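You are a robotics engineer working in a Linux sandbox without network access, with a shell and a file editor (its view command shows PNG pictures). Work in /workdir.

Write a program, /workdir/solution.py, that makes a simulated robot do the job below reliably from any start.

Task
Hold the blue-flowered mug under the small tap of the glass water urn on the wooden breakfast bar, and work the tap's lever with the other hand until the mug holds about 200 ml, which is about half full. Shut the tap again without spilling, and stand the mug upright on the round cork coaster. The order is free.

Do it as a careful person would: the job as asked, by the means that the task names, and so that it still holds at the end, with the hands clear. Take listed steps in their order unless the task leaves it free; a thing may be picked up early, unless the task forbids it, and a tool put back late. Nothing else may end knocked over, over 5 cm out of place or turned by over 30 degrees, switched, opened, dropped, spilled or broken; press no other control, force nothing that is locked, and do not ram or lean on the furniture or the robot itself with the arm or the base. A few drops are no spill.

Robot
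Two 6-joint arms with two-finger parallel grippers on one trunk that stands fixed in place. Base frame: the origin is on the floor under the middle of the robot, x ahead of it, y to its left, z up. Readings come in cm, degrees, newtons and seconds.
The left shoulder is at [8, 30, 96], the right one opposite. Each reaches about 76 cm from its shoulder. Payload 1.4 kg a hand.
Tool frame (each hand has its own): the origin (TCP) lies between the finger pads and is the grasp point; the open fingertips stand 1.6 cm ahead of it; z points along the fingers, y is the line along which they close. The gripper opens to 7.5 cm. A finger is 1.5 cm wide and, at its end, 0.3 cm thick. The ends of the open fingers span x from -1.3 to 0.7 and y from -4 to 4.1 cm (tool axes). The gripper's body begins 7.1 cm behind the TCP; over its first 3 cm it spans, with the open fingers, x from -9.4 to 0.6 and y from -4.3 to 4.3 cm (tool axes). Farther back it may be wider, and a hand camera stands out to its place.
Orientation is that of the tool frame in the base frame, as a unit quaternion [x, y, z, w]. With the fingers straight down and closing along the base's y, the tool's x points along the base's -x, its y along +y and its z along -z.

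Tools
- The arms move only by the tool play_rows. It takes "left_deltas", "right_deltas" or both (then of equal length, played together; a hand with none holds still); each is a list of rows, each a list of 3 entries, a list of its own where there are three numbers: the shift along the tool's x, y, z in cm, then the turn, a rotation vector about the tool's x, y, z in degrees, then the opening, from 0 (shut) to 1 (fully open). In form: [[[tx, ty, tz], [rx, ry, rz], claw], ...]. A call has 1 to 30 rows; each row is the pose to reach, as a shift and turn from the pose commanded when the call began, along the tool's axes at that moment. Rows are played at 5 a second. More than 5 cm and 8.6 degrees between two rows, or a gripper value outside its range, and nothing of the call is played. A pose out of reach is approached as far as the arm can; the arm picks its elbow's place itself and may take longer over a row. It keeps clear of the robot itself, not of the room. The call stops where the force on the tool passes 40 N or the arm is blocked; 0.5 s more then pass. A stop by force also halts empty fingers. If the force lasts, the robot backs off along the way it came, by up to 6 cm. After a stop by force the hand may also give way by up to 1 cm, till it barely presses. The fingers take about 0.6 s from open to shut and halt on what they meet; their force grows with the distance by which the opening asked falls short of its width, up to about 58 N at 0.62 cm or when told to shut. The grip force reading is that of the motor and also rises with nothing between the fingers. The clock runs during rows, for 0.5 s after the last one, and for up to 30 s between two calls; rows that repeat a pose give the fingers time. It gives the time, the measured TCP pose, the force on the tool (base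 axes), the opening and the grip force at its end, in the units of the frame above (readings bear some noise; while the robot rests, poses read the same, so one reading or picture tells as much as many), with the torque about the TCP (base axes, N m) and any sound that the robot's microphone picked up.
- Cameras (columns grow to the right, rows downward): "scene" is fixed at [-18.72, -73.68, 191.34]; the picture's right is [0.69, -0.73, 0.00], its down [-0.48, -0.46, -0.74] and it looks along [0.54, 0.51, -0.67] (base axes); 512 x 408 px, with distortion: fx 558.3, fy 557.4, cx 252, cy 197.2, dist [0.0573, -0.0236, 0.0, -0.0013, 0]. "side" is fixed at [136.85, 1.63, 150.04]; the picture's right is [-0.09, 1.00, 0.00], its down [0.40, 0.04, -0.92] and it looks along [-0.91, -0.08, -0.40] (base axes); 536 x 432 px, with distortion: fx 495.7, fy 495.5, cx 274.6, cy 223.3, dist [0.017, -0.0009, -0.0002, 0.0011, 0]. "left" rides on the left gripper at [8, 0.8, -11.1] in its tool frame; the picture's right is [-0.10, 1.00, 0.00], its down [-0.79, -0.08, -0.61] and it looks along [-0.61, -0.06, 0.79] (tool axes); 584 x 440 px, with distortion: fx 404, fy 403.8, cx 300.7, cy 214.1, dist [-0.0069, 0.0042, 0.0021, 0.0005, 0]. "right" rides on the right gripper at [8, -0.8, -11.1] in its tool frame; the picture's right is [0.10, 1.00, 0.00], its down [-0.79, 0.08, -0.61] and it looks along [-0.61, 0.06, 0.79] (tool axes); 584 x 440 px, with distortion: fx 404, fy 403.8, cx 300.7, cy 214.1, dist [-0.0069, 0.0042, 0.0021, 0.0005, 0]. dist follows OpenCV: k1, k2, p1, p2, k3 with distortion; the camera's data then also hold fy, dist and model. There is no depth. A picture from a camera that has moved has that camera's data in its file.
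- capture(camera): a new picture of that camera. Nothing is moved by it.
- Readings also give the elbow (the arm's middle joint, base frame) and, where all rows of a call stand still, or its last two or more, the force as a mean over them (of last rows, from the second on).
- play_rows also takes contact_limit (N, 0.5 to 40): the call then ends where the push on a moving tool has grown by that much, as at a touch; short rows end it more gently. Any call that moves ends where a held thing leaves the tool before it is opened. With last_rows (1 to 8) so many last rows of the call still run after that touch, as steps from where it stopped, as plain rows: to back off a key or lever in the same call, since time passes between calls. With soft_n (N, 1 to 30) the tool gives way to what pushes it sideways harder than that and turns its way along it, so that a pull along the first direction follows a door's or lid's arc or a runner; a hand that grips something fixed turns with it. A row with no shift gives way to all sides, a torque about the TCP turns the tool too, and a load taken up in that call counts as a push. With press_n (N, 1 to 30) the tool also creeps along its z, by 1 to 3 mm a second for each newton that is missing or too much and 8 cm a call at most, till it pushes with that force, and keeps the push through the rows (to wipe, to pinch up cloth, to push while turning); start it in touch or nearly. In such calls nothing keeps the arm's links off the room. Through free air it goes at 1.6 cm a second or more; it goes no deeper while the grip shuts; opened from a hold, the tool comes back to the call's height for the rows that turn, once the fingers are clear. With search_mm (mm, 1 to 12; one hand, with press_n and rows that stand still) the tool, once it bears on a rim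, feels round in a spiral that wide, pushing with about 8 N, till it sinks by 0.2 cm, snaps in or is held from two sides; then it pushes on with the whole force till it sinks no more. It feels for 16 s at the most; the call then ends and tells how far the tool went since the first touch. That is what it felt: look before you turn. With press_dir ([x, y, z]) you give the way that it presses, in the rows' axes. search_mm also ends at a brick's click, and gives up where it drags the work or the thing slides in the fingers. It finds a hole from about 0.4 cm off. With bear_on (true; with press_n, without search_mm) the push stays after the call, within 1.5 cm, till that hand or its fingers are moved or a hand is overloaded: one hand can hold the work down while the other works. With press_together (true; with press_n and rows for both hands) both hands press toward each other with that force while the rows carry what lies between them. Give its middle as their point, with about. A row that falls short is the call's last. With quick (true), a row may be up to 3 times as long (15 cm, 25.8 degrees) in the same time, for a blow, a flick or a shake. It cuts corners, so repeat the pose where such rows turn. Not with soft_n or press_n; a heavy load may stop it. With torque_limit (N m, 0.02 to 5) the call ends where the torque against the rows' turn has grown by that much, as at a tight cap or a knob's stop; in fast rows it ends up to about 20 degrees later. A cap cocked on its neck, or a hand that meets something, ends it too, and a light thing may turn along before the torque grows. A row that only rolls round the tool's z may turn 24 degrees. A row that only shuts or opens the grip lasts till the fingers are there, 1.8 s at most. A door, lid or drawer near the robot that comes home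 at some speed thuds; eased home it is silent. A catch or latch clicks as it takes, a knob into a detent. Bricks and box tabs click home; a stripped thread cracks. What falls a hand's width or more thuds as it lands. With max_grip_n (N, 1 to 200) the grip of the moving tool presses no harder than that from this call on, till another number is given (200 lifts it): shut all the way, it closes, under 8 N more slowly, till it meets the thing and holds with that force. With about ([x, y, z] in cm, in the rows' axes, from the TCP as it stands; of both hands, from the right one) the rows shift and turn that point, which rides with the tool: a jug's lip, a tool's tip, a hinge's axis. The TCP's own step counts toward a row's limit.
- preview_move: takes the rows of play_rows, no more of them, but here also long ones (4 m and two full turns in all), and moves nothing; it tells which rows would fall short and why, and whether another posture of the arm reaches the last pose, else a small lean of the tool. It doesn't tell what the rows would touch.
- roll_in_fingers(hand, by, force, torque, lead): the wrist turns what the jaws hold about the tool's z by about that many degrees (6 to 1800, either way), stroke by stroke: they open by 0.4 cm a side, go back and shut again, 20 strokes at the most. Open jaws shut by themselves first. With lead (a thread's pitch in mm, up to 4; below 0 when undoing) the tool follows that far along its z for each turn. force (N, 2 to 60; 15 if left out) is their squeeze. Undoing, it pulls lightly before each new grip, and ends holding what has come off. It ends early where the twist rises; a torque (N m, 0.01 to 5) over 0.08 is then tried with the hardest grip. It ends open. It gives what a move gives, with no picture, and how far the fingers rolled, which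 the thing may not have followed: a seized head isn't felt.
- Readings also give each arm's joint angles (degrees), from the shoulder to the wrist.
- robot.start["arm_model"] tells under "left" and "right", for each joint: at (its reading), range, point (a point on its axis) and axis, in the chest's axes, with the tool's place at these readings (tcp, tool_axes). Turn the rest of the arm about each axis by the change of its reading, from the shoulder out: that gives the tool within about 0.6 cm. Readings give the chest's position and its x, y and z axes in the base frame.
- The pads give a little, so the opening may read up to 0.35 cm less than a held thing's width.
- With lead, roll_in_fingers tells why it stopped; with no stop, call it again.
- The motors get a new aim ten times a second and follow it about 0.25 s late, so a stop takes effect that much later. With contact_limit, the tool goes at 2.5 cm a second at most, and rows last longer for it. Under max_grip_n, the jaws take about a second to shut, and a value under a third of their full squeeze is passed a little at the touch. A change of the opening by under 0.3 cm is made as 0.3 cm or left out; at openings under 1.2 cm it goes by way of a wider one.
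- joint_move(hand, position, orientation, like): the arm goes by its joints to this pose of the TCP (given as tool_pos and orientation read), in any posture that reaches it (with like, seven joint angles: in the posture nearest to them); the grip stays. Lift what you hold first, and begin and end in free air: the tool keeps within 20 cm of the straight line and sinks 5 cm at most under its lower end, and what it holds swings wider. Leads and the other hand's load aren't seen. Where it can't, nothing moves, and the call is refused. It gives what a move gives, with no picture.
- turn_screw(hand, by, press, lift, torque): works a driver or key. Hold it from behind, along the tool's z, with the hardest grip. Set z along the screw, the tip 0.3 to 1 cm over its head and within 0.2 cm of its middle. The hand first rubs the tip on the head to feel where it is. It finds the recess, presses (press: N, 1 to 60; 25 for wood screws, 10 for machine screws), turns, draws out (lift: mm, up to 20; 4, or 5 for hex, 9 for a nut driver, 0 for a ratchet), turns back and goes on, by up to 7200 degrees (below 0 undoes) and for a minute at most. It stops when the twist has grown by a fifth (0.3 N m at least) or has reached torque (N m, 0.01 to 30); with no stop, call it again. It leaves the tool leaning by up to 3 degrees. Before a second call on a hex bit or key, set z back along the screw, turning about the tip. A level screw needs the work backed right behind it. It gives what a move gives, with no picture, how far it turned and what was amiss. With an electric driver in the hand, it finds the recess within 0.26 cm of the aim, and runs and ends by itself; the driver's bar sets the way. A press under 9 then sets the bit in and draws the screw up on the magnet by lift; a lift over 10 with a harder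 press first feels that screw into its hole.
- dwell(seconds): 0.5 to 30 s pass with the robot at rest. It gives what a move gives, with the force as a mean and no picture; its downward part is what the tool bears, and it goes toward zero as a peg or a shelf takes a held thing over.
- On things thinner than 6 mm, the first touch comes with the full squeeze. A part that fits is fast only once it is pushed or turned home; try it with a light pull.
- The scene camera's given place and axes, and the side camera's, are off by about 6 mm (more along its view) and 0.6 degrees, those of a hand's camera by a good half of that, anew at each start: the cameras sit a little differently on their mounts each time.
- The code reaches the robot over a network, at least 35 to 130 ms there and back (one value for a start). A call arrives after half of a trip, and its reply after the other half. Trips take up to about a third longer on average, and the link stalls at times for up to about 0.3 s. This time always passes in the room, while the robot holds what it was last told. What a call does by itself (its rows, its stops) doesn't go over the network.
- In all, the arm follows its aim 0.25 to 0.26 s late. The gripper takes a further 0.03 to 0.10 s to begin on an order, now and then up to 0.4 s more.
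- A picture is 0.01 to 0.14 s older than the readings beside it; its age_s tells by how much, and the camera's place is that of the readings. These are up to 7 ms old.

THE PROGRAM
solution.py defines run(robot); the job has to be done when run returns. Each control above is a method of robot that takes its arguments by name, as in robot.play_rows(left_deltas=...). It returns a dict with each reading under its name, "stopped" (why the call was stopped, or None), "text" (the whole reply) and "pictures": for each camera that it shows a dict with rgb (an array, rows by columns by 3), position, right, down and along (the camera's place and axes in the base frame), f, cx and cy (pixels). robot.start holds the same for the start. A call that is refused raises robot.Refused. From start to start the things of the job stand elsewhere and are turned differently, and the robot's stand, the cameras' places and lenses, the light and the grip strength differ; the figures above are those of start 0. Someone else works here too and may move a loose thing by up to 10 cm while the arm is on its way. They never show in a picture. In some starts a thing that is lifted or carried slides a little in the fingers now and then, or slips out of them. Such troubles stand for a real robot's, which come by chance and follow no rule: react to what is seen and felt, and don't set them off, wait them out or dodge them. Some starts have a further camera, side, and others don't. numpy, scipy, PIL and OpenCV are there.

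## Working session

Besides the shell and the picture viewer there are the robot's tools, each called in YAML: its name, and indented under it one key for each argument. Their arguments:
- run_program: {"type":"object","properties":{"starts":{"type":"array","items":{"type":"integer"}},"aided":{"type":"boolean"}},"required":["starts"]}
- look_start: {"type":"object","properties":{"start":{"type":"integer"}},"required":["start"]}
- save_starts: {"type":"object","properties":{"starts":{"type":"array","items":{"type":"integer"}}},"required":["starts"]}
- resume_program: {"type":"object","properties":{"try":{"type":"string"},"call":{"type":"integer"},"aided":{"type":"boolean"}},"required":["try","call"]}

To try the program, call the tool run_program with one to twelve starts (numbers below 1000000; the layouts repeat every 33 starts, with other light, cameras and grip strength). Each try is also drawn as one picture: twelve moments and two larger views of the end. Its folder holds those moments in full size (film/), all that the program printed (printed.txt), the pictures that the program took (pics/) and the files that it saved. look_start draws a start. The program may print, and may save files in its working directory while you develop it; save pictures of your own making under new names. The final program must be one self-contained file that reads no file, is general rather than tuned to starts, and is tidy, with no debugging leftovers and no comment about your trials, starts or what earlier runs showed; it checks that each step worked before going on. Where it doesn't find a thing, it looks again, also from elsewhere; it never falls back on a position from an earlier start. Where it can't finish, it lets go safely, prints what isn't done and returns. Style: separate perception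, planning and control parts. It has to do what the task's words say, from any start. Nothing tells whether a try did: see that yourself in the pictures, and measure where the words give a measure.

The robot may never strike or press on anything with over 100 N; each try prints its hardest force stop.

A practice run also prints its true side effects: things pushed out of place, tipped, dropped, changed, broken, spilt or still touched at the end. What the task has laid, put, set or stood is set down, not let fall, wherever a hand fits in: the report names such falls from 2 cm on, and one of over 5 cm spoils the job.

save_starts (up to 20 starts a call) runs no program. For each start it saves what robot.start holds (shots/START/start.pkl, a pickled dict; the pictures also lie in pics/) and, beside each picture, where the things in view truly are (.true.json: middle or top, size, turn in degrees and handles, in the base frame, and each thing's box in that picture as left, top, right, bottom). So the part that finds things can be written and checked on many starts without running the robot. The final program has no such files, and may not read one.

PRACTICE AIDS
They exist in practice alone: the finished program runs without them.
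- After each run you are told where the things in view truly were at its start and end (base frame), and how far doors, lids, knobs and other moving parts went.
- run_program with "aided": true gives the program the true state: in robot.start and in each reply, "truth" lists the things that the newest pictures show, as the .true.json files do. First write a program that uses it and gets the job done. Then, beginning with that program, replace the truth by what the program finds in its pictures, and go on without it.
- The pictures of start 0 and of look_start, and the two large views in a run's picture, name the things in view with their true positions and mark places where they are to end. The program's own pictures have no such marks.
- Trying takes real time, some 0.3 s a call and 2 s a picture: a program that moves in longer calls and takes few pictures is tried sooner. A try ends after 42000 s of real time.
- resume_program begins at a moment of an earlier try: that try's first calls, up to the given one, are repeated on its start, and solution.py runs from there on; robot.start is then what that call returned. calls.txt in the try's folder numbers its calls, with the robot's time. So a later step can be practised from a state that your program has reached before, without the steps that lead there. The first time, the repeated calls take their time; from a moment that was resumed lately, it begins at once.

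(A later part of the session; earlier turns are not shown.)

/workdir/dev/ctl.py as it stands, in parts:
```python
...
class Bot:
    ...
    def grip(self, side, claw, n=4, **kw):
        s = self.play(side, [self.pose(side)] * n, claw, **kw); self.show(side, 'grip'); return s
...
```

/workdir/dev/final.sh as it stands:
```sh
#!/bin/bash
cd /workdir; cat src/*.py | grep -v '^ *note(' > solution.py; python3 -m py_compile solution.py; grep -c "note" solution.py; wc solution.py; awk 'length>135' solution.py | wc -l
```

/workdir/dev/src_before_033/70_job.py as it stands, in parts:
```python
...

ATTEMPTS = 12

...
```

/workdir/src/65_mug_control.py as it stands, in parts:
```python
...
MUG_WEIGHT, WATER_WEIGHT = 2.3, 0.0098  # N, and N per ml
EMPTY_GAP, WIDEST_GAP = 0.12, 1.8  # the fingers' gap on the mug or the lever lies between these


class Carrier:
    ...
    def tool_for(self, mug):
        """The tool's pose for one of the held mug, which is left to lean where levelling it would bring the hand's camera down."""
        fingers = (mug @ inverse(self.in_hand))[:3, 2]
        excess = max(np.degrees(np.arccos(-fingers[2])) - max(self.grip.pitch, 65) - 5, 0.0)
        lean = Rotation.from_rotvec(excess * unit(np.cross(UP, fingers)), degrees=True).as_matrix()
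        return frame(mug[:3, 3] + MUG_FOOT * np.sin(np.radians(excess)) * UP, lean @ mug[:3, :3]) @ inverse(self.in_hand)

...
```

```bash
cd /workdir; python3 - <<'E'
p='src/65_mug_control.py'; s=open(p).read()
s=s.replace('''EMPTY_GAP, WIDEST_GAP = 0.12, 1.8  # the fingers' gap on the mug or the lever lies between these
''','''EMPTY_GAP, WIDEST_GAP = 0.12, 1.8  # the fingers' gap on the mug or the lever lies between these
FLATTEST_PITCH = 70.0  # of a hand on the handle; any flatter, its camera comes down on the bar
''')
s=s.replace('''        """The tool's pose for one of the held mug, which is left to lean where levelling it would bring the hand's camera down."""''','''        """The tool's pose for one of the held mug, which is left to lean where levelling it would lay the hand too flat."""''')
s=s.replace("- max(self.grip.pitch, 65) - 5, 0.0)","- max(FLATTEST_PITCH, self.grip.pitch + 5), 0.0)")
open(p,'w').write(s)
p='src/70_job.py'; s=open(p).read()
s=s.replace("ATTEMPTS = 12","ATTEMPTS = 16"); open(p,'w').write(s)
E
dev/final.sh; awk 'length>128 {print FNR": "$0}' solution.py; grep -n -i "trial\|start \|starts\|debug\|earlier\|truth\|open(" solution.py
```

```text
0
 1815 10632 87519 solution.py
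1
202:         """The nearest pose within reach: a wrist at its limit gives up some turn, and a stretched arm some distance, but no height."""
527:         spread = np.concatenate([self.JOINT_SPREAD] * 2 + [self.HAND_SPREAD if n in SIDES else self.FIXED_SPREAD for n in names])
705:     fits = [fit_outline(views, lambda x, view: mug_outline(placed(x), view), mug_edge, (tilt, tilt, shift, shift, height), (2, 3, 4))
898:     for radius, height, sign in ((STAND_RADIUS, 13.1, -2), (GLASS_RADIUS, 16.0, 1), (GLASS_RADIUS, 19.0, 0.5), (GLASS_RADIUS, 22.0, 0.5)):
1010:     """Tool poses from which the camera sees the target past the screens and the fingers, each from its own bearing, best first."""
1097:             cost = cost + strain_at(holder, station.mug(scene.urn) @ grip.tool(), [scene.from_furniture, scene.from_tap, swept], 1.0)
1143:         obstacles = [scene.from_furniture, scene.from_tap, from_balls(*idle.balls(idle.joints(RESTS[other(grip.side)]), OPENING))]
1253:         return [[step[:3, 3].tolist(), rotvec(step[:3, :3]).tolist(), self.opening / FULL_GAP] for step in inverse(self.aim) @ aims]
1663:         """Looks at the tap and the mug together and brings the mug under the spout; returns the lever's angle and the water seen."""
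408:        trials = np.array(list(itertools.product(*(np.arange(-2, 2.1, 0.2) if k in searched else [0] for k in range(len(x))))))
409:        votes = -1.5 * (trials ** 2).sum(1)
412:            index = np.clip(np.rint(2 * (slopes @ trials.T - steps[0])), 0, len(steps) - 1).astype(int)
414:        x = trials[votes.argmax()] * spread
```

```bash
cd /workdir && ls && ls src dev && wc -l solution.py && awk 'length > 128 {print FILENAME": "FNR": "length}' src/*.py && cat dev/final.sh && grep -n "trials" src/*.py
```

```text
__pycache__
dev
pics
runs
shots
solution.py
src
start0
dev:
a.txt
b.txt
ba.py
ba_004_start0.pkl
ba_004_start24.pkl
ba_004_start31.pkl
c.png
cache
cal_004_start0.pkl
cal_004_start24.pkl
cal_004_start31.pkl
ctl.py
e1.py
e10.py
e11.py
e11p.py
e12.py
e13.py
e14.py
e2.py
e20.py
e3.py
e4.py
e5.py
e5a.py
e6.py
e7.py
e7a.py
e8.py
e8a.py
e9.py
final.sh
geo.py
jr.py
kin.py
layouts.pkl
lib.py
log.py
m1.txt
m2.txt
m_scene_0.png
m_scene_12.png
m_scene_24.png
m_side_0.png
m_side_12.png
m_side_24.png
mk.sh
mkres.py
mm.txt
mock.py
mocks.sh
mont.py
ms.txt
o.sh
raw.py
rec.py
res.py
scenes.pkl
sh.py
sheet.py
src_before_031
src_before_032
src_before_033
summ.py
summ2.py
t1.py
t10.py
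t11.py
t12.py
t13.py
t14.py
t15.py
t16.py
t17.py
t18.py
t19.py
t2.py
t20.py
t21.py
t22.py
t23.py
t24.py
t25.py
t26.py
t27.py
t28.py
t29.py
t3.py
t30.py
t31.py
t32.py
t33.py
t4.py
t40.py
t41.py
t42.py
t43.py
t44.py
t45.py
t46.py
t47.py
t5.py
t50.py
t51.py
t52.py
t53.py
t54.py
t55.py
t56.py
t57.py
t58.py
t59.py
t6.py
t60.py
t61.pkl
t61.py
t62.py
t63.py
t64.py
t64_0.pkl
t64_1.pkl
t65.py
t66.py
t67.py
t7.py
t70.py
t71.py
t71_0.pkl
t71_1.pkl
t72.py
t73.pkl
t73.py
t74.py
t74_0.pkl
t74_1.pkl
t75.py
t76.py
t8.py
t9.py
zoomw.py

src:
10_geometry.py
20_views.py
25_rig.py
30_bar.py
35_mug.py
40_urn.py
50_planning.py
60_control.py
65_mug_control.py
67_tap_control.py
70_job.py
1815 solution.py
src/10_geometry.py: 202: 135
src/25_rig.py: 95: 129
src/35_mug.py: 47: 133
src/35_mug.py: 53: 138
src/35_mug.py: 164: 227
src/40_urn.py: 82: 138
src/50_planning.py: 102: 131
src/50_planning.py: 189: 133
src/50_planning.py: 236: 130
src/50_planning.py: 276: 293
src/60_control.py: 69: 132
src/67_tap_control.py: 30: 133
#!/bin/bash
cd /workdir; cat src/*.py | grep -v '^ *note(' > solution.py; python3 -m py_compile solution.py; grep -c "note" solution.py; wc solution.py; awk 'length>135' solution.py | wc -l
src/20_views.py:173:        trials = np.array(list(itertools.product(*(np.arange(-2, 2.1, 0.2) if k in searched else [0] for k in range(len(x))))))
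src/20_views.py:174:        votes = -1.5 * (trials ** 2).sum(1)
src/20_views.py:177:            index = np.clip(np.rint(2 * (slopes @ trials.T - steps[0])), 0, len(steps) - 1).astype(int)
src/20_views.py:179:        x = trials[votes.argmax()] * spread
```

```bash
cd /workdir && sed -n 1,420p solution.py
```

```text
"""Fill the mug at the urn's tap and stand it on the coaster.

Parts: geometry, perception, planning, control, and the job itself.
Lengths are in cm, angles in degrees, volumes in ml, all in the base frame.
"""
import itertools
from collections import Counter
from contextlib import suppress
from dataclasses import dataclass, replace
from functools import partial

import cv2
import numpy as np
from scipy import ndimage, sparse
from scipy.optimize import least_squares
from scipy.sparse.csgraph import dijkstra
from scipy.spatial.distance import cdist
from scipy.spatial.transform import Rotation

SIDES = ("left", "right")
UP = np.array([0.0, 0.0, 1.0])


class Trouble(Exception):
    """A step of the job did not work."""


class NoWay(Trouble):
    """No move to some place could be planned."""


# =====================================================================
# Geometry
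# =====================================================================

def unit(v):
    return v / np.linalg.norm(v, axis=-1, keepdims=True)


def wrap(angle):
    return (angle + 180.0) % 360.0 - 180.0


def bearing(v):
    return float(np.degrees(np.arctan2(v[1], v[0])))


def level(angle):
    """Level unit vector(s) with the given bearing."""
    a = np.radians(angle)
    return np.stack([np.cos(a), np.sin(a), np.zeros_like(a)], -1)


def turn(axis, angle):
    """Rotation matrix (or matrices) about the axis numbered 0, 1 or 2."""
    a = np.radians(angle)
    i, j = (axis + 1) % 3, (axis + 2) % 3
    r = np.zeros(np.shape(a) + (3, 3))
    r[..., axis, axis] = 1.0
    r[..., i, i] = r[..., j, j] = np.cos(a)
    r[..., j, i] = np.sin(a)
    r[..., i, j] = -np.sin(a)
    return r


def frame(origin=(0.0, 0.0, 0.0), axes=np.eye(3)):
    """A pose (or poses) as a 4 x 4 matrix."""
    t = np.zeros(np.broadcast_shapes(np.shape(origin)[:-1], np.shape(axes)[:-2]) + (4, 4))
    t[..., :3, :3], t[..., :3, 3], t[..., 3, 3] = axes, origin, 1.0
    return t


def nudge(six):
    """The pose given by a rotation vector and a shift."""
    return frame(six[3:], Rotation.from_rotvec(six[:3], degrees=True).as_matrix())


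def inverse(t):
    return frame(-t[:3, :3].T @ t[:3, 3], t[:3, :3].T)


def carry(t, points):
    return np.asarray(points, float) @ t[:3, :3].T + t[:3, 3]


def shifted(t, by):
    return frame(t[..., :3, 3] + by, t[..., :3, :3])


def drawn_back(t, cm):
    return t @ frame((0, 0, -cm))


def grid(xs, ys):
    """A level sheet of points."""
    return np.stack(np.meshgrid(xs, ys, [0.0], indexing="ij"), -1)[:, :, 0]


def rotvec(r):
    return Rotation.from_matrix(r).as_rotvec(degrees=True)


def apart(a, b):
    """Distance and angle between two poses."""
    cosine = (np.trace(a[:3, :3].T @ b[:3, :3]) - 1) / 2
    return np.linalg.norm(a[:3, 3] - b[:3, 3]), np.degrees(np.arccos(np.clip(cosine, -1, 1)))


def between(a, b, cm, degrees):
    """Evenly spaced poses after a, up to b."""
    far, angle = apart(a, b)
    n = int(np.ceil(max(far / cm, angle / degrees, 1e-6)))
    swing = rotvec(a[:3, :3].T @ b[:3, :3])
    return [frame(a[:3, 3] + (b - a)[:3, 3] * s, a[:3, :3] @ Rotation.from_rotvec(swing * s, degrees=True).as_matrix())
            for s in np.arange(1, n + 1) / n]


def smoothed(corners, cm, degrees, width):
    """Poses along a way through the corners, which are rounded over some rows; it begins and ends gently."""
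    poses = [corners[0]] * width + [pose for a, b in zip(corners, corners[1:]) for pose in between(a, b, cm, degrees)]
    poses = ndimage.uniform_filter1d(np.array(poses + [corners[-1]] * (width // 2)), width, 0, mode="nearest")[width // 2 + 1:]
    return list(frame(poses[:, :3, 3], Rotation.from_matrix(poses[:, :3, :3]).as_matrix()))


def hand_axes(heading, pitch, roll=0.0):
    """Tool axes; pitch 0 is fingers down and 90 is level along the heading."""
    return turn(2, heading) @ turn(1, 180.0 - pitch) @ turn(2, roll)


class Arm:
    """Kinematics of one arm: yaw, shoulder, elbow, wrist pitch, wrist swing and roll."""

    STIFFNESS = np.array([140.0, 140.0, 140.0, 17.5, 17.5, 17.5])  # N cm per degree
    WIDEST_SWING = 82.0  # at 90 the wrist's other two joints line up

    def __init__(self, start, side):
        model = start["arm_model"][side]
        chest = np.array(start["chest position"])
        point, axis = np.array(model["point"]) + chest, np.array(model["axis"])
        along = np.linalg.lstsq(np.c_[axis[6], -axis[5]], point[5] - point[6], rcond=None)[0][0]
        wrist = point[6] + along * axis[6]
        self.base = np.r_[point[0, :2], point[1, 2]]
        self.jut = np.linalg.norm(point[1] - self.base)
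        self.links = np.linalg.norm(np.diff([point[1], point[3], point[4], wrist], axis=0), axis=1)
        self.tool = np.array(model["tool_axes"]) @ (model["tcp"] + chest - wrist)
        first = self.joints(frame(model["tcp"] + chest, np.array(model["tool_axes"]).T))
        ranges, at = np.array(model["range"])[[0, 1, 3, 4, 5, 6]], np.array(model["at"])[[0, 1, 3, 4, 5, 6]]
        self.limits = ranges + (first - at)[:, None]
        for k, either_way in ((0, np.abs(ranges[0]).min()), (4, self.WIDEST_SWING), (5, np.abs(ranges[5]).min())):
            self.limits[k] = -either_way, either_way
        self.offsets = np.zeros(6)  # true minus read joint angles
        self.bend = np.zeros(6)  # what a load adds to them

    def joints(self, pose):
        """Joint angles for a pose; out of reach, the elbow's angle turns negative."""
        r = pose[..., :3, :3]
        wrist = pose[..., :3, 3] - r @ self.tool - self.base
        yaw = np.degrees(np.arctan2(wrist[..., 1], wrist[..., 0]))
        r = turn(2, -yaw) @ r
        pitch = np.arctan2(r[..., 0, 2], r[..., 2, 2]) % (2 * np.pi)
        swing = np.arcsin(np.clip(r[..., 1, 2], -1, 1))
        roll = np.arctan2(r[..., 1, 0], r[..., 1, 1])
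        a, b, c = self.links
        out = np.hypot(wrist[..., 0], wrist[..., 1]) - self.jut - c * np.sin(pitch)
        high = wrist[..., 2] - c * np.cos(pitch)
        cosine = (out ** 2 + high ** 2 - a * a - b * b) / (2 * a * b)
        elbow, short = np.arccos(np.clip(cosine, -1, 1)), np.sqrt(2 * np.maximum(cosine - 1, 0))
        shoulder = np.arctan2(out, high) - np.arctan2(b * np.sin(elbow), a + b * np.cos(elbow))
        return np.stack([yaw, *np.degrees([shoulder, elbow - short, pitch - shoulder - elbow, swing, roll])], -1)

    def skeleton(self, q):
        """Shoulder, elbow, end of the forearm and middle of the wrist."""
        out = level(q[..., 0])
        points = [self.base + self.jut * out]
        for length, slope in zip(self.links, np.moveaxis(np.radians(np.cumsum(q[..., 1:4], -1)), -1, 0)):
            points.append(points[-1] + length * (np.sin(slope)[..., None] * out + np.cos(slope)[..., None] * UP))
        return np.stack(points, -2)

    def pose(self, q):
        r = turn(2, q[..., 0]) @ turn(1, q[..., 1:4].sum(-1)) @ turn(0, -q[..., 4]) @ turn(2, q[..., 5])
        return frame(self.skeleton(q)[..., -1, :] + r @ self.tool, r)

    def balls(self, q, gap):
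        """Centres and radii of balls that cover the fingers (the first six), the hand and the forearm."""
        hand = [(x, s * (gap / 2 + y), z, r) for x, y, z, r in ((0, 0, 0.7, 0.9), (-1, 0.2, -1.5, 1.6), (-2.2, 0.8, -4.6, 2.7))
                for s in (-1, 1)]
        hand += [(x, s * max(2.2, gap / 2), -8.0, 2.9) for x in (-2.2, -6.6) for s in (-1, 1)]
        hand = np.array(hand + [(8.6, 0, -11.9, 2.0), (4, 0, -12, 1.5), (-4.4, 0, -12, 3.6), (-4.4, 0, -16.6, 4.0)])
        pose, bones = self.pose(q), self.skeleton(q)
        elbow, end, wrist = (bones[..., k:k + 1, :] for k in (1, 2, 3))
        motor = wrist + 7.0 * np.cross(unit(wrist - end), level(q[..., :1] + 90))
        forearm = elbow + (end - elbow) * np.linspace(0, 1, 6)[:, None]
        centres = hand[:, :3] @ np.swapaxes(pose[..., :3, :3], -1, -2) + pose[..., None, :3, 3]
        return np.concatenate([centres, motor, forearm], -2), np.r_[hand[:, 3], 4.2, 6.0, np.full(5, 4.3)]

    def true(self, read):
        """The tool's true pose for one that is read."""
        q = self.joints(read)
        return self.pose(q + self.offsets + self.bend) @ inverse(self.pose(q)) @ read

    def attainable(self, pose):
        """The nearest pose within reach: a wrist at its limit gives up some turn, and a stretched arm some distance, but no height."""
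        for _ in range(3):
            q = self.joints(pose)
            if self.slack(q) > 2:
                break
            nearer = self.joints(shifted(pose, -np.arange(0, 15, 0.1)[:, None] * level(q[0])))
            q = nearer[np.argmax(nearer[:, 2] > 14)]
            place = self.pose(q)[:3, 3]
            q[3:] = (np.clip(q - self.offsets, self.limits[:, 0] + 1.5, self.limits[:, 1] - 1.5) + self.offsets)[3:]
            pose = frame(place, self.pose(q)[:3, :3])
        return pose

    def as_read(self, q):
        """The pose to command for true joint angles, kept within the arm's reach."""
        low = np.maximum(self.limits[:, 0] + 0.5, (-180, -180, 4, -180, -180, -180))
        return self.pose(np.clip(q - self.offsets - self.bend, low, self.limits[:, 1] - 0.5))

    def friction(self, q):
        """Degrees by which each joint trails its command."""
        stretch = np.hypot(*(self.skeleton(q)[-1] - self.base)[:2])
        return np.array([0.35, 0.017 * stretch, 0.55, 0.4, 0.4, 0.3])

    def sag(self, pose, weight, centre):
        """Joint angles to add to a command so that the arm bears a weight that acts at a point of the tool frame."""
        heights = (self.pose(self.joints(pose) + 0.01 * np.eye(7, 6, -1)) @ np.r_[centre, 1.0])[:, 2]
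        return weight * (heights[1:] - heights[0]) / np.radians(0.01) / self.STIFFNESS

    def slack(self, q):
        """Degrees left to the nearest joint limit; a stretched elbow and a wrist right over the shoulder count as limits."""
        q = q - self.offsets
        room = np.minimum(q - self.limits[:, 0], self.limits[:, 1] - q).min(-1)
        out = np.linalg.norm((self.skeleton(q)[..., -1, :] - self.base)[..., :2], axis=-1)
        spare = np.sign(q[..., 2]) * self.links[:2].sum() * (1 - np.cos(np.radians(q[..., 2]) / 2))
        return np.min([room, 4 * spare, 2 * (out - 7.0)], 0)


# =====================================================================
# Perception: pictures and outlines
# =====================================================================

def read_pose(reading, side):
    return frame(reading[f"{side}_tool_pos"], Rotation.from_quat(reading[f"{side}_orientation"]).as_matrix())


def sample(image, pixels):
    """Interpolated values of an image at an array of pixels."""
    return ndimage.map_coordinates(image, [pixels[..., 1], pixels[..., 0]], order=1, mode="nearest")


def ramp(values, zero, one):
    return np.clip((values - zero) / (one - zero), 0, 1)


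def gripper_hulls(gap):
    """Corners of convex parts that cover the fingers and the gripper's body, in the tool frame."""
    finger = np.array([(0.7, 0, 1.6), (-0.7, 0, 1.6), (0.7, 0.2, 1.6), (-2.6, 0, -1.0), (0.8, 0, -7.0),
                       (-6.3, 0, -7.0), (0.8, 2.6, -7.0), (0.8, 2.4, -5.6)]) + (0, gap / 2, 0)
    body = np.array(list(itertools.product((-9.4, 0.6), (-4.6, 4.6), (-6.9, -9.0))))
    return [finger, finger * (1, -1, 1), body]


class View:
    """A picture with the pose of the camera that took it."""

    def __init__(self, name, picture):
        self.name = name
        self.tool = self.gap = None
        self.rgb = np.ascontiguousarray(picture["rgb"])
        axes = Rotation.from_matrix(np.c_[picture["right"], picture["down"], picture["along"]]).as_matrix()
        self.given = self.pose = frame(picture["position"], axes)
        self.lens = np.array([[picture["f"], 0, picture["cx"]], [0, picture.get("fy", picture["f"]), picture["cy"]], [0, 0, 1]])
        self.dist = np.array(picture.get("dist", np.zeros(5)), float)
        self.range = np.zeros(self.rgb.shape[:2], np.float32)
        self.range[2:-2, 2:-2] = np.inf
        logs = np.log(cv2.GaussianBlur(self.rgb.astype(np.float32), (0, 0), 0.7) + 20)
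        self.light, self.blue = logs.mean(2), logs[..., 2]
        self.cool = logs[..., 2] - logs[..., 0]
        self.green = 2 * logs[..., 1] - logs[..., 0] - logs[..., 2]
        navy = ramp(ndimage.gaussian_filter(self.cool + 2 * self.green, 1.0), 0.25, 0.5) * ramp(self.light, 4.8, 4.5)
        self.china = ramp(self.cool, -0.42, -0.07) * (1 - navy)
        self.flowers = ramp(self.cool, 0.2, 0.4) * (1 - navy)

    @property
    def eye(self):
        return self.pose[:3, 3]

    def project(self, points):
        """Pixels of points; those behind the camera fall far outside the picture."""
        v = (np.asarray(points, float) - self.eye) @ self.pose[:3, :3]
        depth = np.maximum(v[..., 2], 1e-3)
        x, y = np.clip(v[..., 0] / depth, -1.5, 1.5), np.clip(v[..., 1] / depth, -1.5, 1.5)
        k1, k2, p1, p2, k3 = self.dist
        r2 = np.minimum(x * x + y * y, 1.5)
        gain = 1 + r2 * (k1 + r2 * (k2 + r2 * k3))
        u = x * gain + 2 * p1 * x * y + p2 * (r2 + 2 * x * x)
        w = y * gain + p1 * (r2 + 2 * y * y) + 2 * p2 * x * y
        return np.stack([self.lens[0, 0] * u + self.lens[0, 2], self.lens[1, 1] * w + self.lens[1, 2]], -1)

    def sights(self, pixels):
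        """Unit rays through pixels, in the camera's axes."""
        flat = cv2.undistortPoints(np.asarray(pixels, float).reshape(-1, 1, 2), self.lens, self.dist)[:, 0]
        return unit(np.c_[flat, np.ones(len(flat))])

    def locate(self, points):
        """Pixels of points, and which of them lie in the picture and are not hidden."""
        pixels = self.project(points)
        u, w = (np.clip(np.rint(pixels[..., k]), 0, self.range.shape[1 - k] - 1).astype(int) for k in (0, 1))
        return pixels, self.range[w, u] > np.linalg.norm(points - self.eye, axis=-1)

    def values(self, channel, points):
        """A channel's values at points, with 0 where they are not shown, and which are shown."""
        pixels, shown = self.locate(points)
        return sample(getattr(self, channel), pixels) * shown, shown

    def shadow(self, corners, margin=1):
        """The pixels that a convex body covers."""
        mask = np.zeros(self.range.shape, np.uint8)
        hull = cv2.convexHull(np.rint(self.project(corners)).astype(np.int32))
        cv2.fillConvexPoly(mask, hull, 1)
        return cv2.polylines(mask, [hull], True, 1, margin) > 0

    def cover(self, corners, beyond, margin=3):
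        """Notes that a convex body hides what lies beyond some distance."""
        if ((corners - self.eye) @ self.pose[:3, 2]).min() > 0.5:
            self.range[self.shadow(corners, margin) & (self.range > beyond)] = beyond

    def cover_balls(self, centres, radii):
        for centre, radius in zip(centres, radii):
            axes = np.linalg.svd((centre - self.eye)[None])[2][[1, 2, 0]]
            self.cover(centre + radius * level(np.arange(0, 360, 30)) @ axes, np.linalg.norm(centre - self.eye))


@dataclass
class Edges:
    """Points on an outline, its direction there, the way out of the thing, and which points can be seen."""
    points: np.ndarray
    along: np.ndarray
    out: np.ndarray
    seen: np.ndarray

    @staticmethod
    def join(parts):
        return Edges(*(np.concatenate([getattr(p, name) for p in parts]) for name in ("points", "along", "out", "seen")))

    @staticmethod
    def line(a, b, out, count, seen=True):
        a, b = np.asarray(a, float), np.asarray(b, float)
        points = a + (b - a) * ((np.arange(count) + 0.5) / count)[:, None]
        return Edges(points, np.tile(unit(b - a), (count, 1)), np.tile(out, (count, 1)), np.full(count, seen))

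    @staticmethod
    def ring(radius, height, bearings):
        out = level(bearings)
        return Edges(radius * out + height * UP, level(bearings + 90), out, np.ones(len(out), bool))

    @staticmethod
    def rod(a, b, radius, eye, count):
        """Both flanks of a round rod, as seen from the eye."""
        a, b = np.asarray(a, float), np.asarray(b, float)
        across = unit(np.cross(b - a, eye - a))
        return Edges.join([Edges.line(a + radius * out, b + radius * out, out, count) for out in (across, -across)])

    def moved(self, pose):
        return Edges(carry(pose, self.points), self.along @ pose[:3, :3].T, self.out @ pose[:3, :3].T, self.seen)


def edge_profiles(view, edges, contrast, steps):
    """The outline's pixels, its outward normals, and the edge strength at steps of half a pixel along those."""
    pixels = view.project(edges.points)
    along = view.project(edges.points + 0.02 * edges.along) - pixels
    normals = unit(np.c_[along[:, 1], -along[:, 0]] + 1e-9)
    normals *= np.where(((view.project(edges.points + 0.02 * edges.out) - pixels) * normals).sum(1) < 0, -1, 1)[:, None]
    spots = pixels[:, None] + np.arange(steps[0] - 1, steps[-1] + 1.25, 0.5)[:, None] * normals[:, None]
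    sideways = normals[:, None, ::-1] * (1, -1)

    def drop(channel):
        image = getattr(view, channel)
        profile = (sample(image, spots - sideways) + sample(image, spots + sideways)) / 2
        return profile[:, :-4] - profile[:, 4:]

    return pixels, normals, np.clip(contrast(drop), 0, 4)


def fit_outline(views, outline, contrast, spread, searched=(), reaches=(0.7, 0.5, 0.3, 0.2, 0.15), masked=True):
    """Adjusts parameters from zero till outline(parameters, view) lies on edges in the pictures.

    contrast(drop) rates an edge from drop(channel), a channel's fall on the way out; 1 is a clear edge.
    The searched parameters are first tried over twice their spread. The reaches are search widths in cm.
    Returns the parameters, the share of the visible outline that lies on an edge, and how many of its points are visible.
    """
    spread = np.asarray(spread, float)

    def measure(x, reach):
        for view in views:
            edges = outline(x, view)
            seen = edges.seen & (view.locate(edges.points)[1] | (not masked))
            if seen.sum() >= 4:
                per_cm = view.lens[0, 0] / np.linalg.norm(edges.points[seen].mean(0) - view.eye)
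                wide = int(np.clip(np.ceil(reach * per_cm), 3, 120))
                steps = np.arange(-wide, wide + 0.25, 0.5)
                pixels, normals, strength = edge_profiles(view, edges, contrast, steps)
                moves = [view.project(outline(x + 1e-3 * d, view).points) - pixels for d in np.diag(spread)]
                yield 1e3 * np.stack([(m * normals).sum(1) for m in moves], 1)[seen], steps, strength[seen], per_cm

    x = np.zeros(len(spread))
    if searched:
        trials = np.array(list(itertools.product(*(np.arange(-2, 2.1, 0.2) if k in searched else [0] for k in range(len(x))))))
        votes = -1.5 * (trials ** 2).sum(1)
        for slopes, steps, strength, per_cm in measure(x, 4.0):
            strength = ndimage.maximum_filter1d(np.minimum(strength, 1), 2 * int(0.25 * per_cm) + 3, 1)
            index = np.clip(np.rint(2 * (slopes @ trials.T - steps[0])), 0, len(steps) - 1).astype(int)
            votes += np.take_along_axis(strength, index, 1).sum(0)
        x = trials[votes.argmax()] * spread
    share, count = 0.0, 0
    for reach in reaches:
        rows = []
        for slopes, steps, strength, per_cm in measure(x, reach):
            best = (np.sqrt(strength) * np.exp(-0.5 * (steps / steps[-1]) ** 2)).argmax(1)
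            near = strength ** 2 * (np.abs(steps - steps[best, None]) <= 1.5) + 1e-9
```

```bash
cd /workdir && sed -n 420,800p solution.py
```

```text
            near = strength ** 2 * (np.abs(steps - steps[best, None]) <= 1.5) + 1e-9
            rows.append((slopes, (near * steps).sum(1) / near.sum(1), np.minimum(strength[np.arange(len(best)), best], 1),
                         np.full(len(best), max(0.25 * steps[-1], 0.06 * per_cm, 1.0))))
        if not rows:
            return x, 0.0, 0
        slopes, gaps, weights, scales = map(np.concatenate, zip(*rows))
        step = np.zeros(len(x))
        for widen in (3, 2, 1, 1, 1):
            w = weights / (1 + ((gaps - slopes @ step) / (scales * widen)) ** 2) ** 2 / (2 * scales) ** 2
            step = np.linalg.solve((slopes.T * w) @ slopes + np.eye(len(x)), slopes.T @ (w * gaps) - x / spread)
        x = x + step * spread
        share, count = float(np.mean(weights * (np.abs(gaps - slopes @ step) < 1.5 * scales))), len(gaps)
    return x, share, count


# =====================================================================
# Perception: self-calibration
# =====================================================================

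FINGER_BACK = np.array([(0.65, 0.0, 1.52), (0.65, 0.18, 1.52), (0.8, 0.36, 0.0), (0.8, 0.72, -1.7), (0.8, 1.56, -3.6)])
FINGER_EDGE = np.array([(-0.6, 0.0, 1.52), (-1.3, 0.0, 0.8), (-2.57, 0.0, -1.0), (-4.1, 0.0, -3.5)])


def finger_outline(gap):
    """The fingers' outline as the hand's own camera sees it, in the tool frame."""
    parts = [Edges.line(a, b, (0, 1, 0.5), 8) for a, b in zip(FINGER_BACK[1:], FINGER_BACK[2:])]
    parts += [Edges.line(a, b, (0, -1, 0), 8, seen=gap > 6) for a, b in zip(FINGER_EDGE, FINGER_EDGE[1:])]
    parts.append(Edges.line(FINGER_BACK[0], FINGER_BACK[1], (0, 0, 1), 3))
    finger = Edges.join(parts).moved(frame((0, gap / 2, 0)))
    return Edges.join([finger, finger.moved(np.diag([1.0, -1.0, 1.0, 1.0]))])


def matched_sights(views):
    """Rays to the same spots in pairs of views, as (first view, second view, rays, rays)."""
    sift = cv2.SIFT_create(1800, contrastThreshold=0.015, enable_precise_upscale=True)
    found = []
    for view in views:
        mask = cv2.erode(np.isinf(view.range).astype(np.uint8), np.ones((15, 15), np.uint8))
        spots, codes = sift.detectAndCompute(cv2.cvtColor(view.rgb, cv2.COLOR_RGB2GRAY), mask)
        found.append((view.sights([s.pt for s in spots]), np.sqrt(codes / codes.sum(1, keepdims=True)))
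                     if len(spots) > 20 else None)
    pairs = []
    for a, b in itertools.combinations([k for k, f in enumerate(found) if f], 2):
        if np.linalg.norm(views[a].eye - views[b].eye) < 2:
            continue
        alike = found[a][1] @ found[b][1].T
        best = alike.argmax(1)
        gaps = np.sqrt(np.maximum(2 - 2 * np.partition(alike, -2, axis=1)[:, -2:], 0))
        keep = (gaps[:, 1] < 0.78 * gaps[:, 0]) & (alike.argmax(0)[best] == np.arange(len(best)))
        first, second = found[a][0][keep], found[b][0][best[keep]]
        if len(first) < 12:
            continue
        _, agree = cv2.findEssentialMat(first[:, :2] / first[:, 2:], second[:, :2] / second[:, 2:], np.eye(3),
                                        cv2.RANSAC, 0.999, 0.003)
        if agree is not None and agree.sum() >= 11:
            pick = np.flatnonzero(agree)
            pick = pick[np.linspace(0, len(pick) - 1, min(len(pick), 80)).astype(int)]
            pairs.append((a, b, first[pick], second[pick]))
    return pairs


class Rig:
    """The arms' joint offsets and the cameras' mounting errors, found from the robot's own pictures."""

    JOINT_SPREAD = (0.8, 0.5, 0.6, 3.0, 3.0, 4.0)
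    HAND_SPREAD = (0.25, 0.25, 0.25, 0.2, 0.2, 0.4)
    FIXED_SPREAD = (0.4, 0.4, 0.4, 0.4, 0.4, 0.7)

    def __init__(self, start):
        self.arms = {side: Arm(start, side) for side in SIDES}
        self.mounts = {name: np.zeros(6) for name in start["pictures"]}
        self.seats = {side: inverse(read_pose(start, side)) @ View(side, start["pictures"][side]).given for side in SIDES}

    def camera(self, side):
        """The pose of a hand's camera in its tool frame."""
        return self.seats[side] @ nudge(self.mounts[side])

    def view(self, name, picture, gap=None):
        view = View(name, picture)
        if name in SIDES:
            view.tool, view.gap = view.given @ inverse(self.seats[name]), gap
        self.place(view)
        if name in SIDES:
            for part in gripper_hulls(gap):
                view.cover(carry(self.arms[name].true(view.tool), part), 0.0, 12)
        return view

    def place(self, view):
        if view.tool is None:
            view.pose = view.given @ nudge(self.mounts[view.name])
        else:
            view.pose = self.arms[view.name].true(view.tool) @ self.camera(view.name)
        return view

    def see_fingers(self, side, views):
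        """How far a hand's camera is shifted on its mount, from where it sees the fingers."""
        def outline(shift, view):
            edges = finger_outline(7.5 if view.gap > 6 else 0.0)
            return edges.moved(view.pose @ inverse(self.seats[side] @ frame(shift)))

        shift, share, _ = fit_outline([v for v in views if v.name == side], outline, lambda drop: -drop("light") / 0.25,
                                      self.HAND_SPREAD[3:], reaches=(0.8, 0.6, 0.4, 0.2, 0.1), masked=False)
        return shift if share > 0.25 else None

    def calibrate(self, views, pairs):
        """Fits the errors; returns how many matched spots of each hand's camera agree with the fit."""
        names = list(self.mounts)
        spread = np.concatenate([self.JOINT_SPREAD] * 2 + [self.HAND_SPREAD if n in SIDES else self.FIXED_SPREAD for n in names])
        a, b = (np.concatenate([[p[k]] * len(p[2]) for p in pairs]) for k in (0, 1))
        first, second = (np.vstack([p[k] for p in pairs]) for k in (2, 3))
        shifts = {side: self.see_fingers(side, views) for side in SIDES}
        tips = {side: carry(inverse(self.seats[side] @ frame(shift)), (0, 0, 0))
                for side, shift in shifts.items() if shift is not None}

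        def misses(x):
            x = x.reshape(-1, 6)
            for side, offsets in zip(SIDES, x):
                self.arms[side].offsets = offsets
            self.mounts = dict(zip(names, x[2:]))
            poses = np.array([self.place(view).pose for view in views])
            ra, rb = np.einsum("nij,nj->ni", poses[a, :3, :3], first), np.einsum("nij,nj->ni", poses[b, :3, :3], second)
            line = unit(poses[b, :3, 3] - poses[a, :3, 3])
            ca, cb = np.cross(line, ra), np.cross(line, rb)
            return 400 * (ca * rb).sum(1) / np.sqrt((ca * ca + cb * cb).sum(1) + 1e-6)

        def cost(x, scale):
            e = misses(x) / scale
            seen = [(inverse(self.camera(side))[:3, 3] - tip) / 0.03 for side, tip in tips.items()]
            return np.concatenate([0.3 * np.sign(e) * np.sqrt(np.log1p(e * e)), x / spread, *seen])

        x = np.zeros(len(spread))
        for scale in (16, 5, 1.5):
            x = least_squares(cost, x, args=(scale,), x_scale=spread, max_nfev=12).x
        good = np.abs(misses(x)) < 2
        of = np.array([view.name for view in views])
        return {side: int((good & (of[a] == side) & (of[b] == side)).sum()) for side in SIDES}


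# =====================================================================
# Perception: the bar and the coaster
# =====================================================================

BAR_WIDTH = 56.0
COASTER_RADIUS, COASTER_HEIGHT = 4.55, 0.7


@dataclass
class Bar:
    """The bar's top. Its frame has x pointing out over the near end, y along that end, and z = 0 on the top."""
    pose: np.ndarray

    @property
    def top(self):
        return self.pose[2, 3]

    def inset(self, points):
        """How far inside the top's edges points lie."""
        local = carry(inverse(self.pose), points)
        return np.minimum(-local[..., 0], BAR_WIDTH / 2 - np.abs(local[..., 1]))

    def sheet(self, step, length=48.0):
        """Points that cover the near part of the top."""
        return carry(self.pose, grid(np.arange(-length, 0, step), np.arange(-BAR_WIDTH / 2, BAR_WIDTH / 2, step)))


def matched_spots(views, pairs):
    """Where the matched rays cross."""
    spots = []
    for a, b, first, second in pairs:
        ra, rb = first @ views[a].pose[:3, :3].T, second @ views[b].pose[:3, :3].T
        normal, line = np.cross(ra, rb), views[b].eye - views[a].eye
        sine = np.linalg.norm(normal, axis=1) + 1e-9
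        far = (np.cross(line, rb) * normal).sum(1) / sine ** 2
        spots.append((views[a].eye + far[:, None] * ra)[(sine > 0.15) & (np.abs(normal @ line) < 0.3 * sine) & (far > 10)])
    return np.vstack(spots)


def laid_flat(view, image, points):
    """An image's values at a sheet of points, and where the view shows them."""
    pixels, shown = view.locate(points)
    return cv2.remap(image, pixels.astype(np.float32), None, cv2.INTER_LINEAR), shown


def likeness(views, points, spots):
    """The share of the views in which points have the colour that the spots have there."""
    total = count = np.zeros(points.shape[:2])
    for view in views:
        tone = np.dstack([view.light / 0.35, view.cool / 0.12, view.green / 0.07])
        known, shown = laid_flat(view, tone, spots[None])
        if shown.sum() >= 20:
            found, seen = laid_flat(view, tone, points)
            total = total + seen * np.exp(-0.25 * ((found - np.median(known[shown], 0)) ** 2).sum(-1))
            count = count + seen
    return total / np.maximum(count, 2)


def find_bar(views, pairs):
    """The bar's top is the level on which most matched spots lie, as far as it keeps their colour."""
    spots = matched_spots(views, pairs)
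    spots = spots[(spots[:, 0] > 30) & (spots[:, 0] < 85) & (np.abs(spots[:, 1]) < 50) & (spots[:, 2] > 70)]
    near = np.abs(spots[:, None, 2] - spots[:, 2]) < 0.6
    if len(spots) == 0 or near.sum(1).max() < 40:
        return None
    spots = spots[near[near.sum(1).argmax()]]
    middle = np.median(spots, 0)
    steps = np.arange(-60, 60, 0.5)
    gain = likeness(views, middle + grid(steps, steps), spots) - 0.5
    best = (0.0, None)
    for heading in np.arange(110.0, 250.5, 1.0):
        cells = sample(gain.T, (grid(steps[20:-20], steps)[..., :2] @ turn(2, heading)[:2, :2].T + 60) * 2)
        sums = ndimage.uniform_filter1d(cells.cumsum(0), int(2 * BAR_WIDTH) + 1, 1, mode="nearest")
        sums[60:] -= 0.5 * sums[:-60].copy()
        end, across = np.unravel_index(sums.argmax(), sums.shape)
        if sums[end, across] > best[0]:
            best = (sums[end, across], frame(middle, turn(2, heading)) @ frame((steps[20 + end], steps[across], 0)))
    return Bar(best[1]) if best[0] > 5 else None


def fit_coaster(views, place, spread=0.8):
    """The middle of the coaster's top, if it lies near the place."""
    rim = Edges.ring(COASTER_RADIUS, 0.0, np.arange(0, 360, 6.0))
    shift, share, seen = fit_outline(views, lambda x, view: rim.moved(frame(place + x)), lambda drop: drop("light") / 0.2,
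                                     (spread, spread, 0.2), (0, 1))
    return place + shift if share > 0.35 and seen >= 20 else None


def find_coaster(views, bar):
    """The coaster is the light brown disc on the bar."""
    places = bar.sheet(0.7, 42.0) + COASTER_HEIGHT * UP
    around = level(np.arange(0, 360, 20.0))
    steps, count = 0.0, 0.0
    for view in views:
        inner, seen = view.values("light", places[:, :, None] + (COASTER_RADIUS - 0.9) * around)
        outer, too = view.values("light", places[:, :, None] + (COASTER_RADIUS + 1.1) * around)
        brown = view.values("china", places[:, :, None] + (COASTER_RADIUS - 0.9) * around)[0] < 0.75
        steps = steps + (seen & too) * np.where(brown, np.clip((inner - outer) / 0.2, -1, 1), -0.3)
        count = count + (seen & too)
    scores = np.sort(steps / np.maximum(count, max(1, len(views) / 5)), -1)[..., :-3].mean(-1)
    return fit_coaster(views, places.reshape(-1, 3)[scores.argmax()]) if scores.max() > 0.35 else None


# =====================================================================
# Perception: the mug and the water in it
# =====================================================================

# The mug's frame has its origin in the middle of the foot and x towards the handle.
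MUG_HEIGHT, MUG_FOOT, MUG_RIM, MUG_WALL, MUG_FLOOR = 10.0, 3.08, 4.22, 0.25, 0.65
HANDLE = np.array([(4.3, 0, 8.7), (5.9, 0, 9.15), (7.1, 0, 8.6), (7.75, 0, 7.2), (6.4, 0, 4.1), (3.8, 0, 2.5)])


def mug_radius(height):
    return MUG_FOOT + (MUG_RIM - MUG_FOOT) * height / MUG_HEIGHT


def mug_hull(pose):
    around = level(np.arange(0, 360, 15))
    return carry(pose, np.vstack([MUG_FOOT * around, MUG_RIM * around + MUG_HEIGHT * UP]))


def mug_outline(pose, view):
    """The silhouette of the mug's body."""
    eye = carry(inverse(pose), view.eye)
    facing = bearing(eye)
    half = np.degrees(np.arccos(np.clip(mug_radius(eye[2]) / np.hypot(*eye[:2]), -1, 1)))
    arc = np.linspace(-0.95, 0.95, 20)
    flanks = [Edges.line(MUG_FOOT * out, MUG_RIM * out + MUG_HEIGHT * UP, out, 24)
              for out in level(facing + half * np.array([-1, 1]))]
    foot = Edges.ring(MUG_FOOT, 0.1, facing + arc * half)
    rim = Edges.ring(MUG_RIM, MUG_HEIGHT - 0.1, facing + (180 + arc * (180 - half) if eye[2] > MUG_HEIGHT else arc * half))
    return Edges.join(flanks + [replace(foot, out=foot.out - 2 * UP), replace(rim, out=rim.out + 3 * UP)]).moved(pose)


def mug_edge(drop):
    return (np.maximum(drop("china"), 0) + np.abs(drop("blue"))) / 0.6 + np.maximum(-drop("green"), 0) / 0.5


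def fit_mug(views, pose, tilt=0.1, shifts=(1.0,), height=0.4, strict=False):
    """The mug's pose, if it is near the given one; its handle's bearing is left as it is.

    The best of the fits with each of the shifts as their spread counts.
    A strict fit does not put up with a mug that only overlaps the outline.
    """
    def placed(x):
        return pose @ frame(5 * UP) @ nudge((x[0], x[1], 0, *x[2:])) @ frame(-5 * UP)

    fits = [fit_outline(views, lambda x, view: mug_outline(placed(x), view), mug_edge, (tilt, tilt, shift, shift, height), (2, 3, 4))
            for shift in shifts]
    x, share, seen = max(fits, key=lambda fit: fit[1] * fit[2])
    inside = carry(placed(x), 0.8 * mug_hull(frame()) * (1, 1, 0) + np.linspace(1, 9.8, 48)[:, None] * UP)
    china, shown = np.concatenate([view.values("china", inside) for view in views], 1)
    filled = np.minimum(china / 0.4, 1).sum() / max(shown.sum(), 1)
    return placed(x) if seen >= 20 and filled > (0.92 if strict else 0.85) and share > (0.44 if strict else 0.25) else None


def fit_mug_afar(view, pose):
    """The mug's pose for a camera that may differ by some centimetres from the arm that told the given one."""
    return fit_mug([view], pose, tilt=2.0, shifts=(1.3, 2.0, 2.6), height=1.3, strict=True)


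def mug_scores(view, places):
    """How much a view looks like the blue and white mug standing at each of the places."""
    toward = unit((view.eye - places) * (1, 1, 0))[..., None, :]
    across = np.cross(toward, UP)
    heights, offsets = (a.reshape(-1, 1) for a in np.meshgrid([1.5, 3.5, 5.5, 7.5, 9.0], [-0.65, 0.0, 0.65]))
    inside = places[..., None, :] + heights * UP + mug_radius(heights) * (offsets * across + 0.6 * toward)
    heights, offsets = (a.reshape(-1, 1) for a in np.meshgrid([0.5, 3.0, 5.5, 8.0], [-1.35, 1.35]))
    outside = places[..., None, :] + np.concatenate([heights * UP + mug_radius(heights) * offsets * across,
                                                     5.0 * toward + np.array([[-1.5], [1.5]]) * across], -2)
    china, shown = view.values("china", inside)
    beside, clear = view.values("china", outside)
    flowers = np.minimum(view.values("flowers", inside)[0].mean(-1) / 0.1, 1)
    return 2 * (china - 0.8 * shown).mean(-1) + (0.6 * clear - beside).mean(-1) + 0.4 * flowers


def handle_scores(view, pose, bearings):
    """How much a view shows a handle at each of the bearings, which are counted from the pose's x."""
    line = np.vstack([np.linspace(a, b, 5, endpoint=False) for a, b in zip(HANDLE, HANDLE[1:])])
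    points = carry(pose, line @ np.swapaxes(turn(2, bearings), 1, 2))
    across = unit(np.cross(np.gradient(points, axis=1), points - view.eye))
    middle, shown = view.values("china", points)
    beside_body = middle - 0.4 - 0.3 * sum(view.values("china", points + s * across)[0] for s in (-0.75, 0.75))
    light = [view.values("light", points + s * across)[0] for s in (-0.6, -0.15, 0.15, 0.6)]
    ridge = np.clip(np.minimum(light[1] - light[0], light[2] - light[3]) / 0.3, -0.3, 1) - view.values("flowers", points)[0]
    in_front = (points - pose[:3, 3]) @ unit((view.eye - pose[:3, 3]) * (1, 1, 0)) > 3
    over_body = sample(view.shadow(mug_hull(pose)).astype(np.float32), view.project(points)) > 0.5
    return (shown * np.where(over_body, 0.4 * in_front * ridge, beside_body)).mean(1)


def with_handle(views, pose, trust=0.0):
    """The mug's pose turned to where the views show its handle; trust is how much its present bearing counts."""
    bearings = np.arange(-180.0, 180.0)
    votes = trust * np.exp(-0.5 * (bearings / 15) ** 2)
    for view in views:
        own = fit_mug([view], pose)
        if own is not None:
            votes += ndimage.maximum_filter1d(handle_scores(view, own, bearings), 7, mode="wrap")
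    votes = ndimage.gaussian_filter1d(votes, 3.0, mode="wrap")
    best = bearings[votes.argmax()]
    sure = votes.max() > votes[np.abs(wrap(bearings - best)) > 25].max() + 0.12
    return pose @ frame(axes=turn(2, best)) if sure else None


def find_mug(views, bar):
    """The pose of the mug, wherever it stands on the bar."""
    places = bar.sheet(1.0, 42.0) + 0.3 * UP
    scores = sum(mug_scores(view, places) for view in views)
    pose = fit_mug(views, frame(places.reshape(-1, 3)[scores.argmax()]), shifts=(1.5,)) if scores.max() > 0.7 else None
    return None if pose is None else with_handle(views, pose)


class Pattern:
    """The flowers on the near side of the mug, by which its slides in the fingers are followed."""

    SPREAD = np.array([4.0, 6.0, 4.0, 0.3, 0.2, 0.3])

    def __init__(self, view, mug):
        heights = np.arange(0.8, 9.7, 0.25)[:, None, None]
        out = level(bearing(carry(inverse(mug), view.eye)) + np.arange(-60, 61, 4.0))
        points = mug_radius(heights) * out + heights * UP
        pixels, shown = view.locate(carry(mug, points))
        self.points, self.tones = points[shown], sample(cv2.GaussianBlur(view.flowers, (0, 0), 4), pixels[shown])

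    def follow(self, view, mug, tool):
        """The mug's pose, if it has stayed near the given one in the tool's pinch."""
        image = cv2.GaussianBlur(view.flowers, (0, 0), 4)

        def placed(x):
            return tool @ nudge(x * self.SPREAD) @ inverse(tool) @ mug

        def tones(x):
            return sample(image, view.project(carry(placed(x), self.points)))

        x = least_squares(lambda x: np.r_[3 * (tones(x) - self.tones), x], np.zeros(6), loss="soft_l1", max_nfev=30).x
        alike = np.corrcoef(tones(x), self.tones)[0, 1]
        return placed(x) if alike > 0.5 else None


def volume_at(height):
    """What the mug holds when the water stands at a height over its foot."""
    a, b = mug_radius(MUG_FLOOR) - 0.6 * MUG_WALL, mug_radius(height) - 0.6 * MUG_WALL
    return np.pi / 3 * (height - MUG_FLOOR) * (a * a + a * b + b * b)
```

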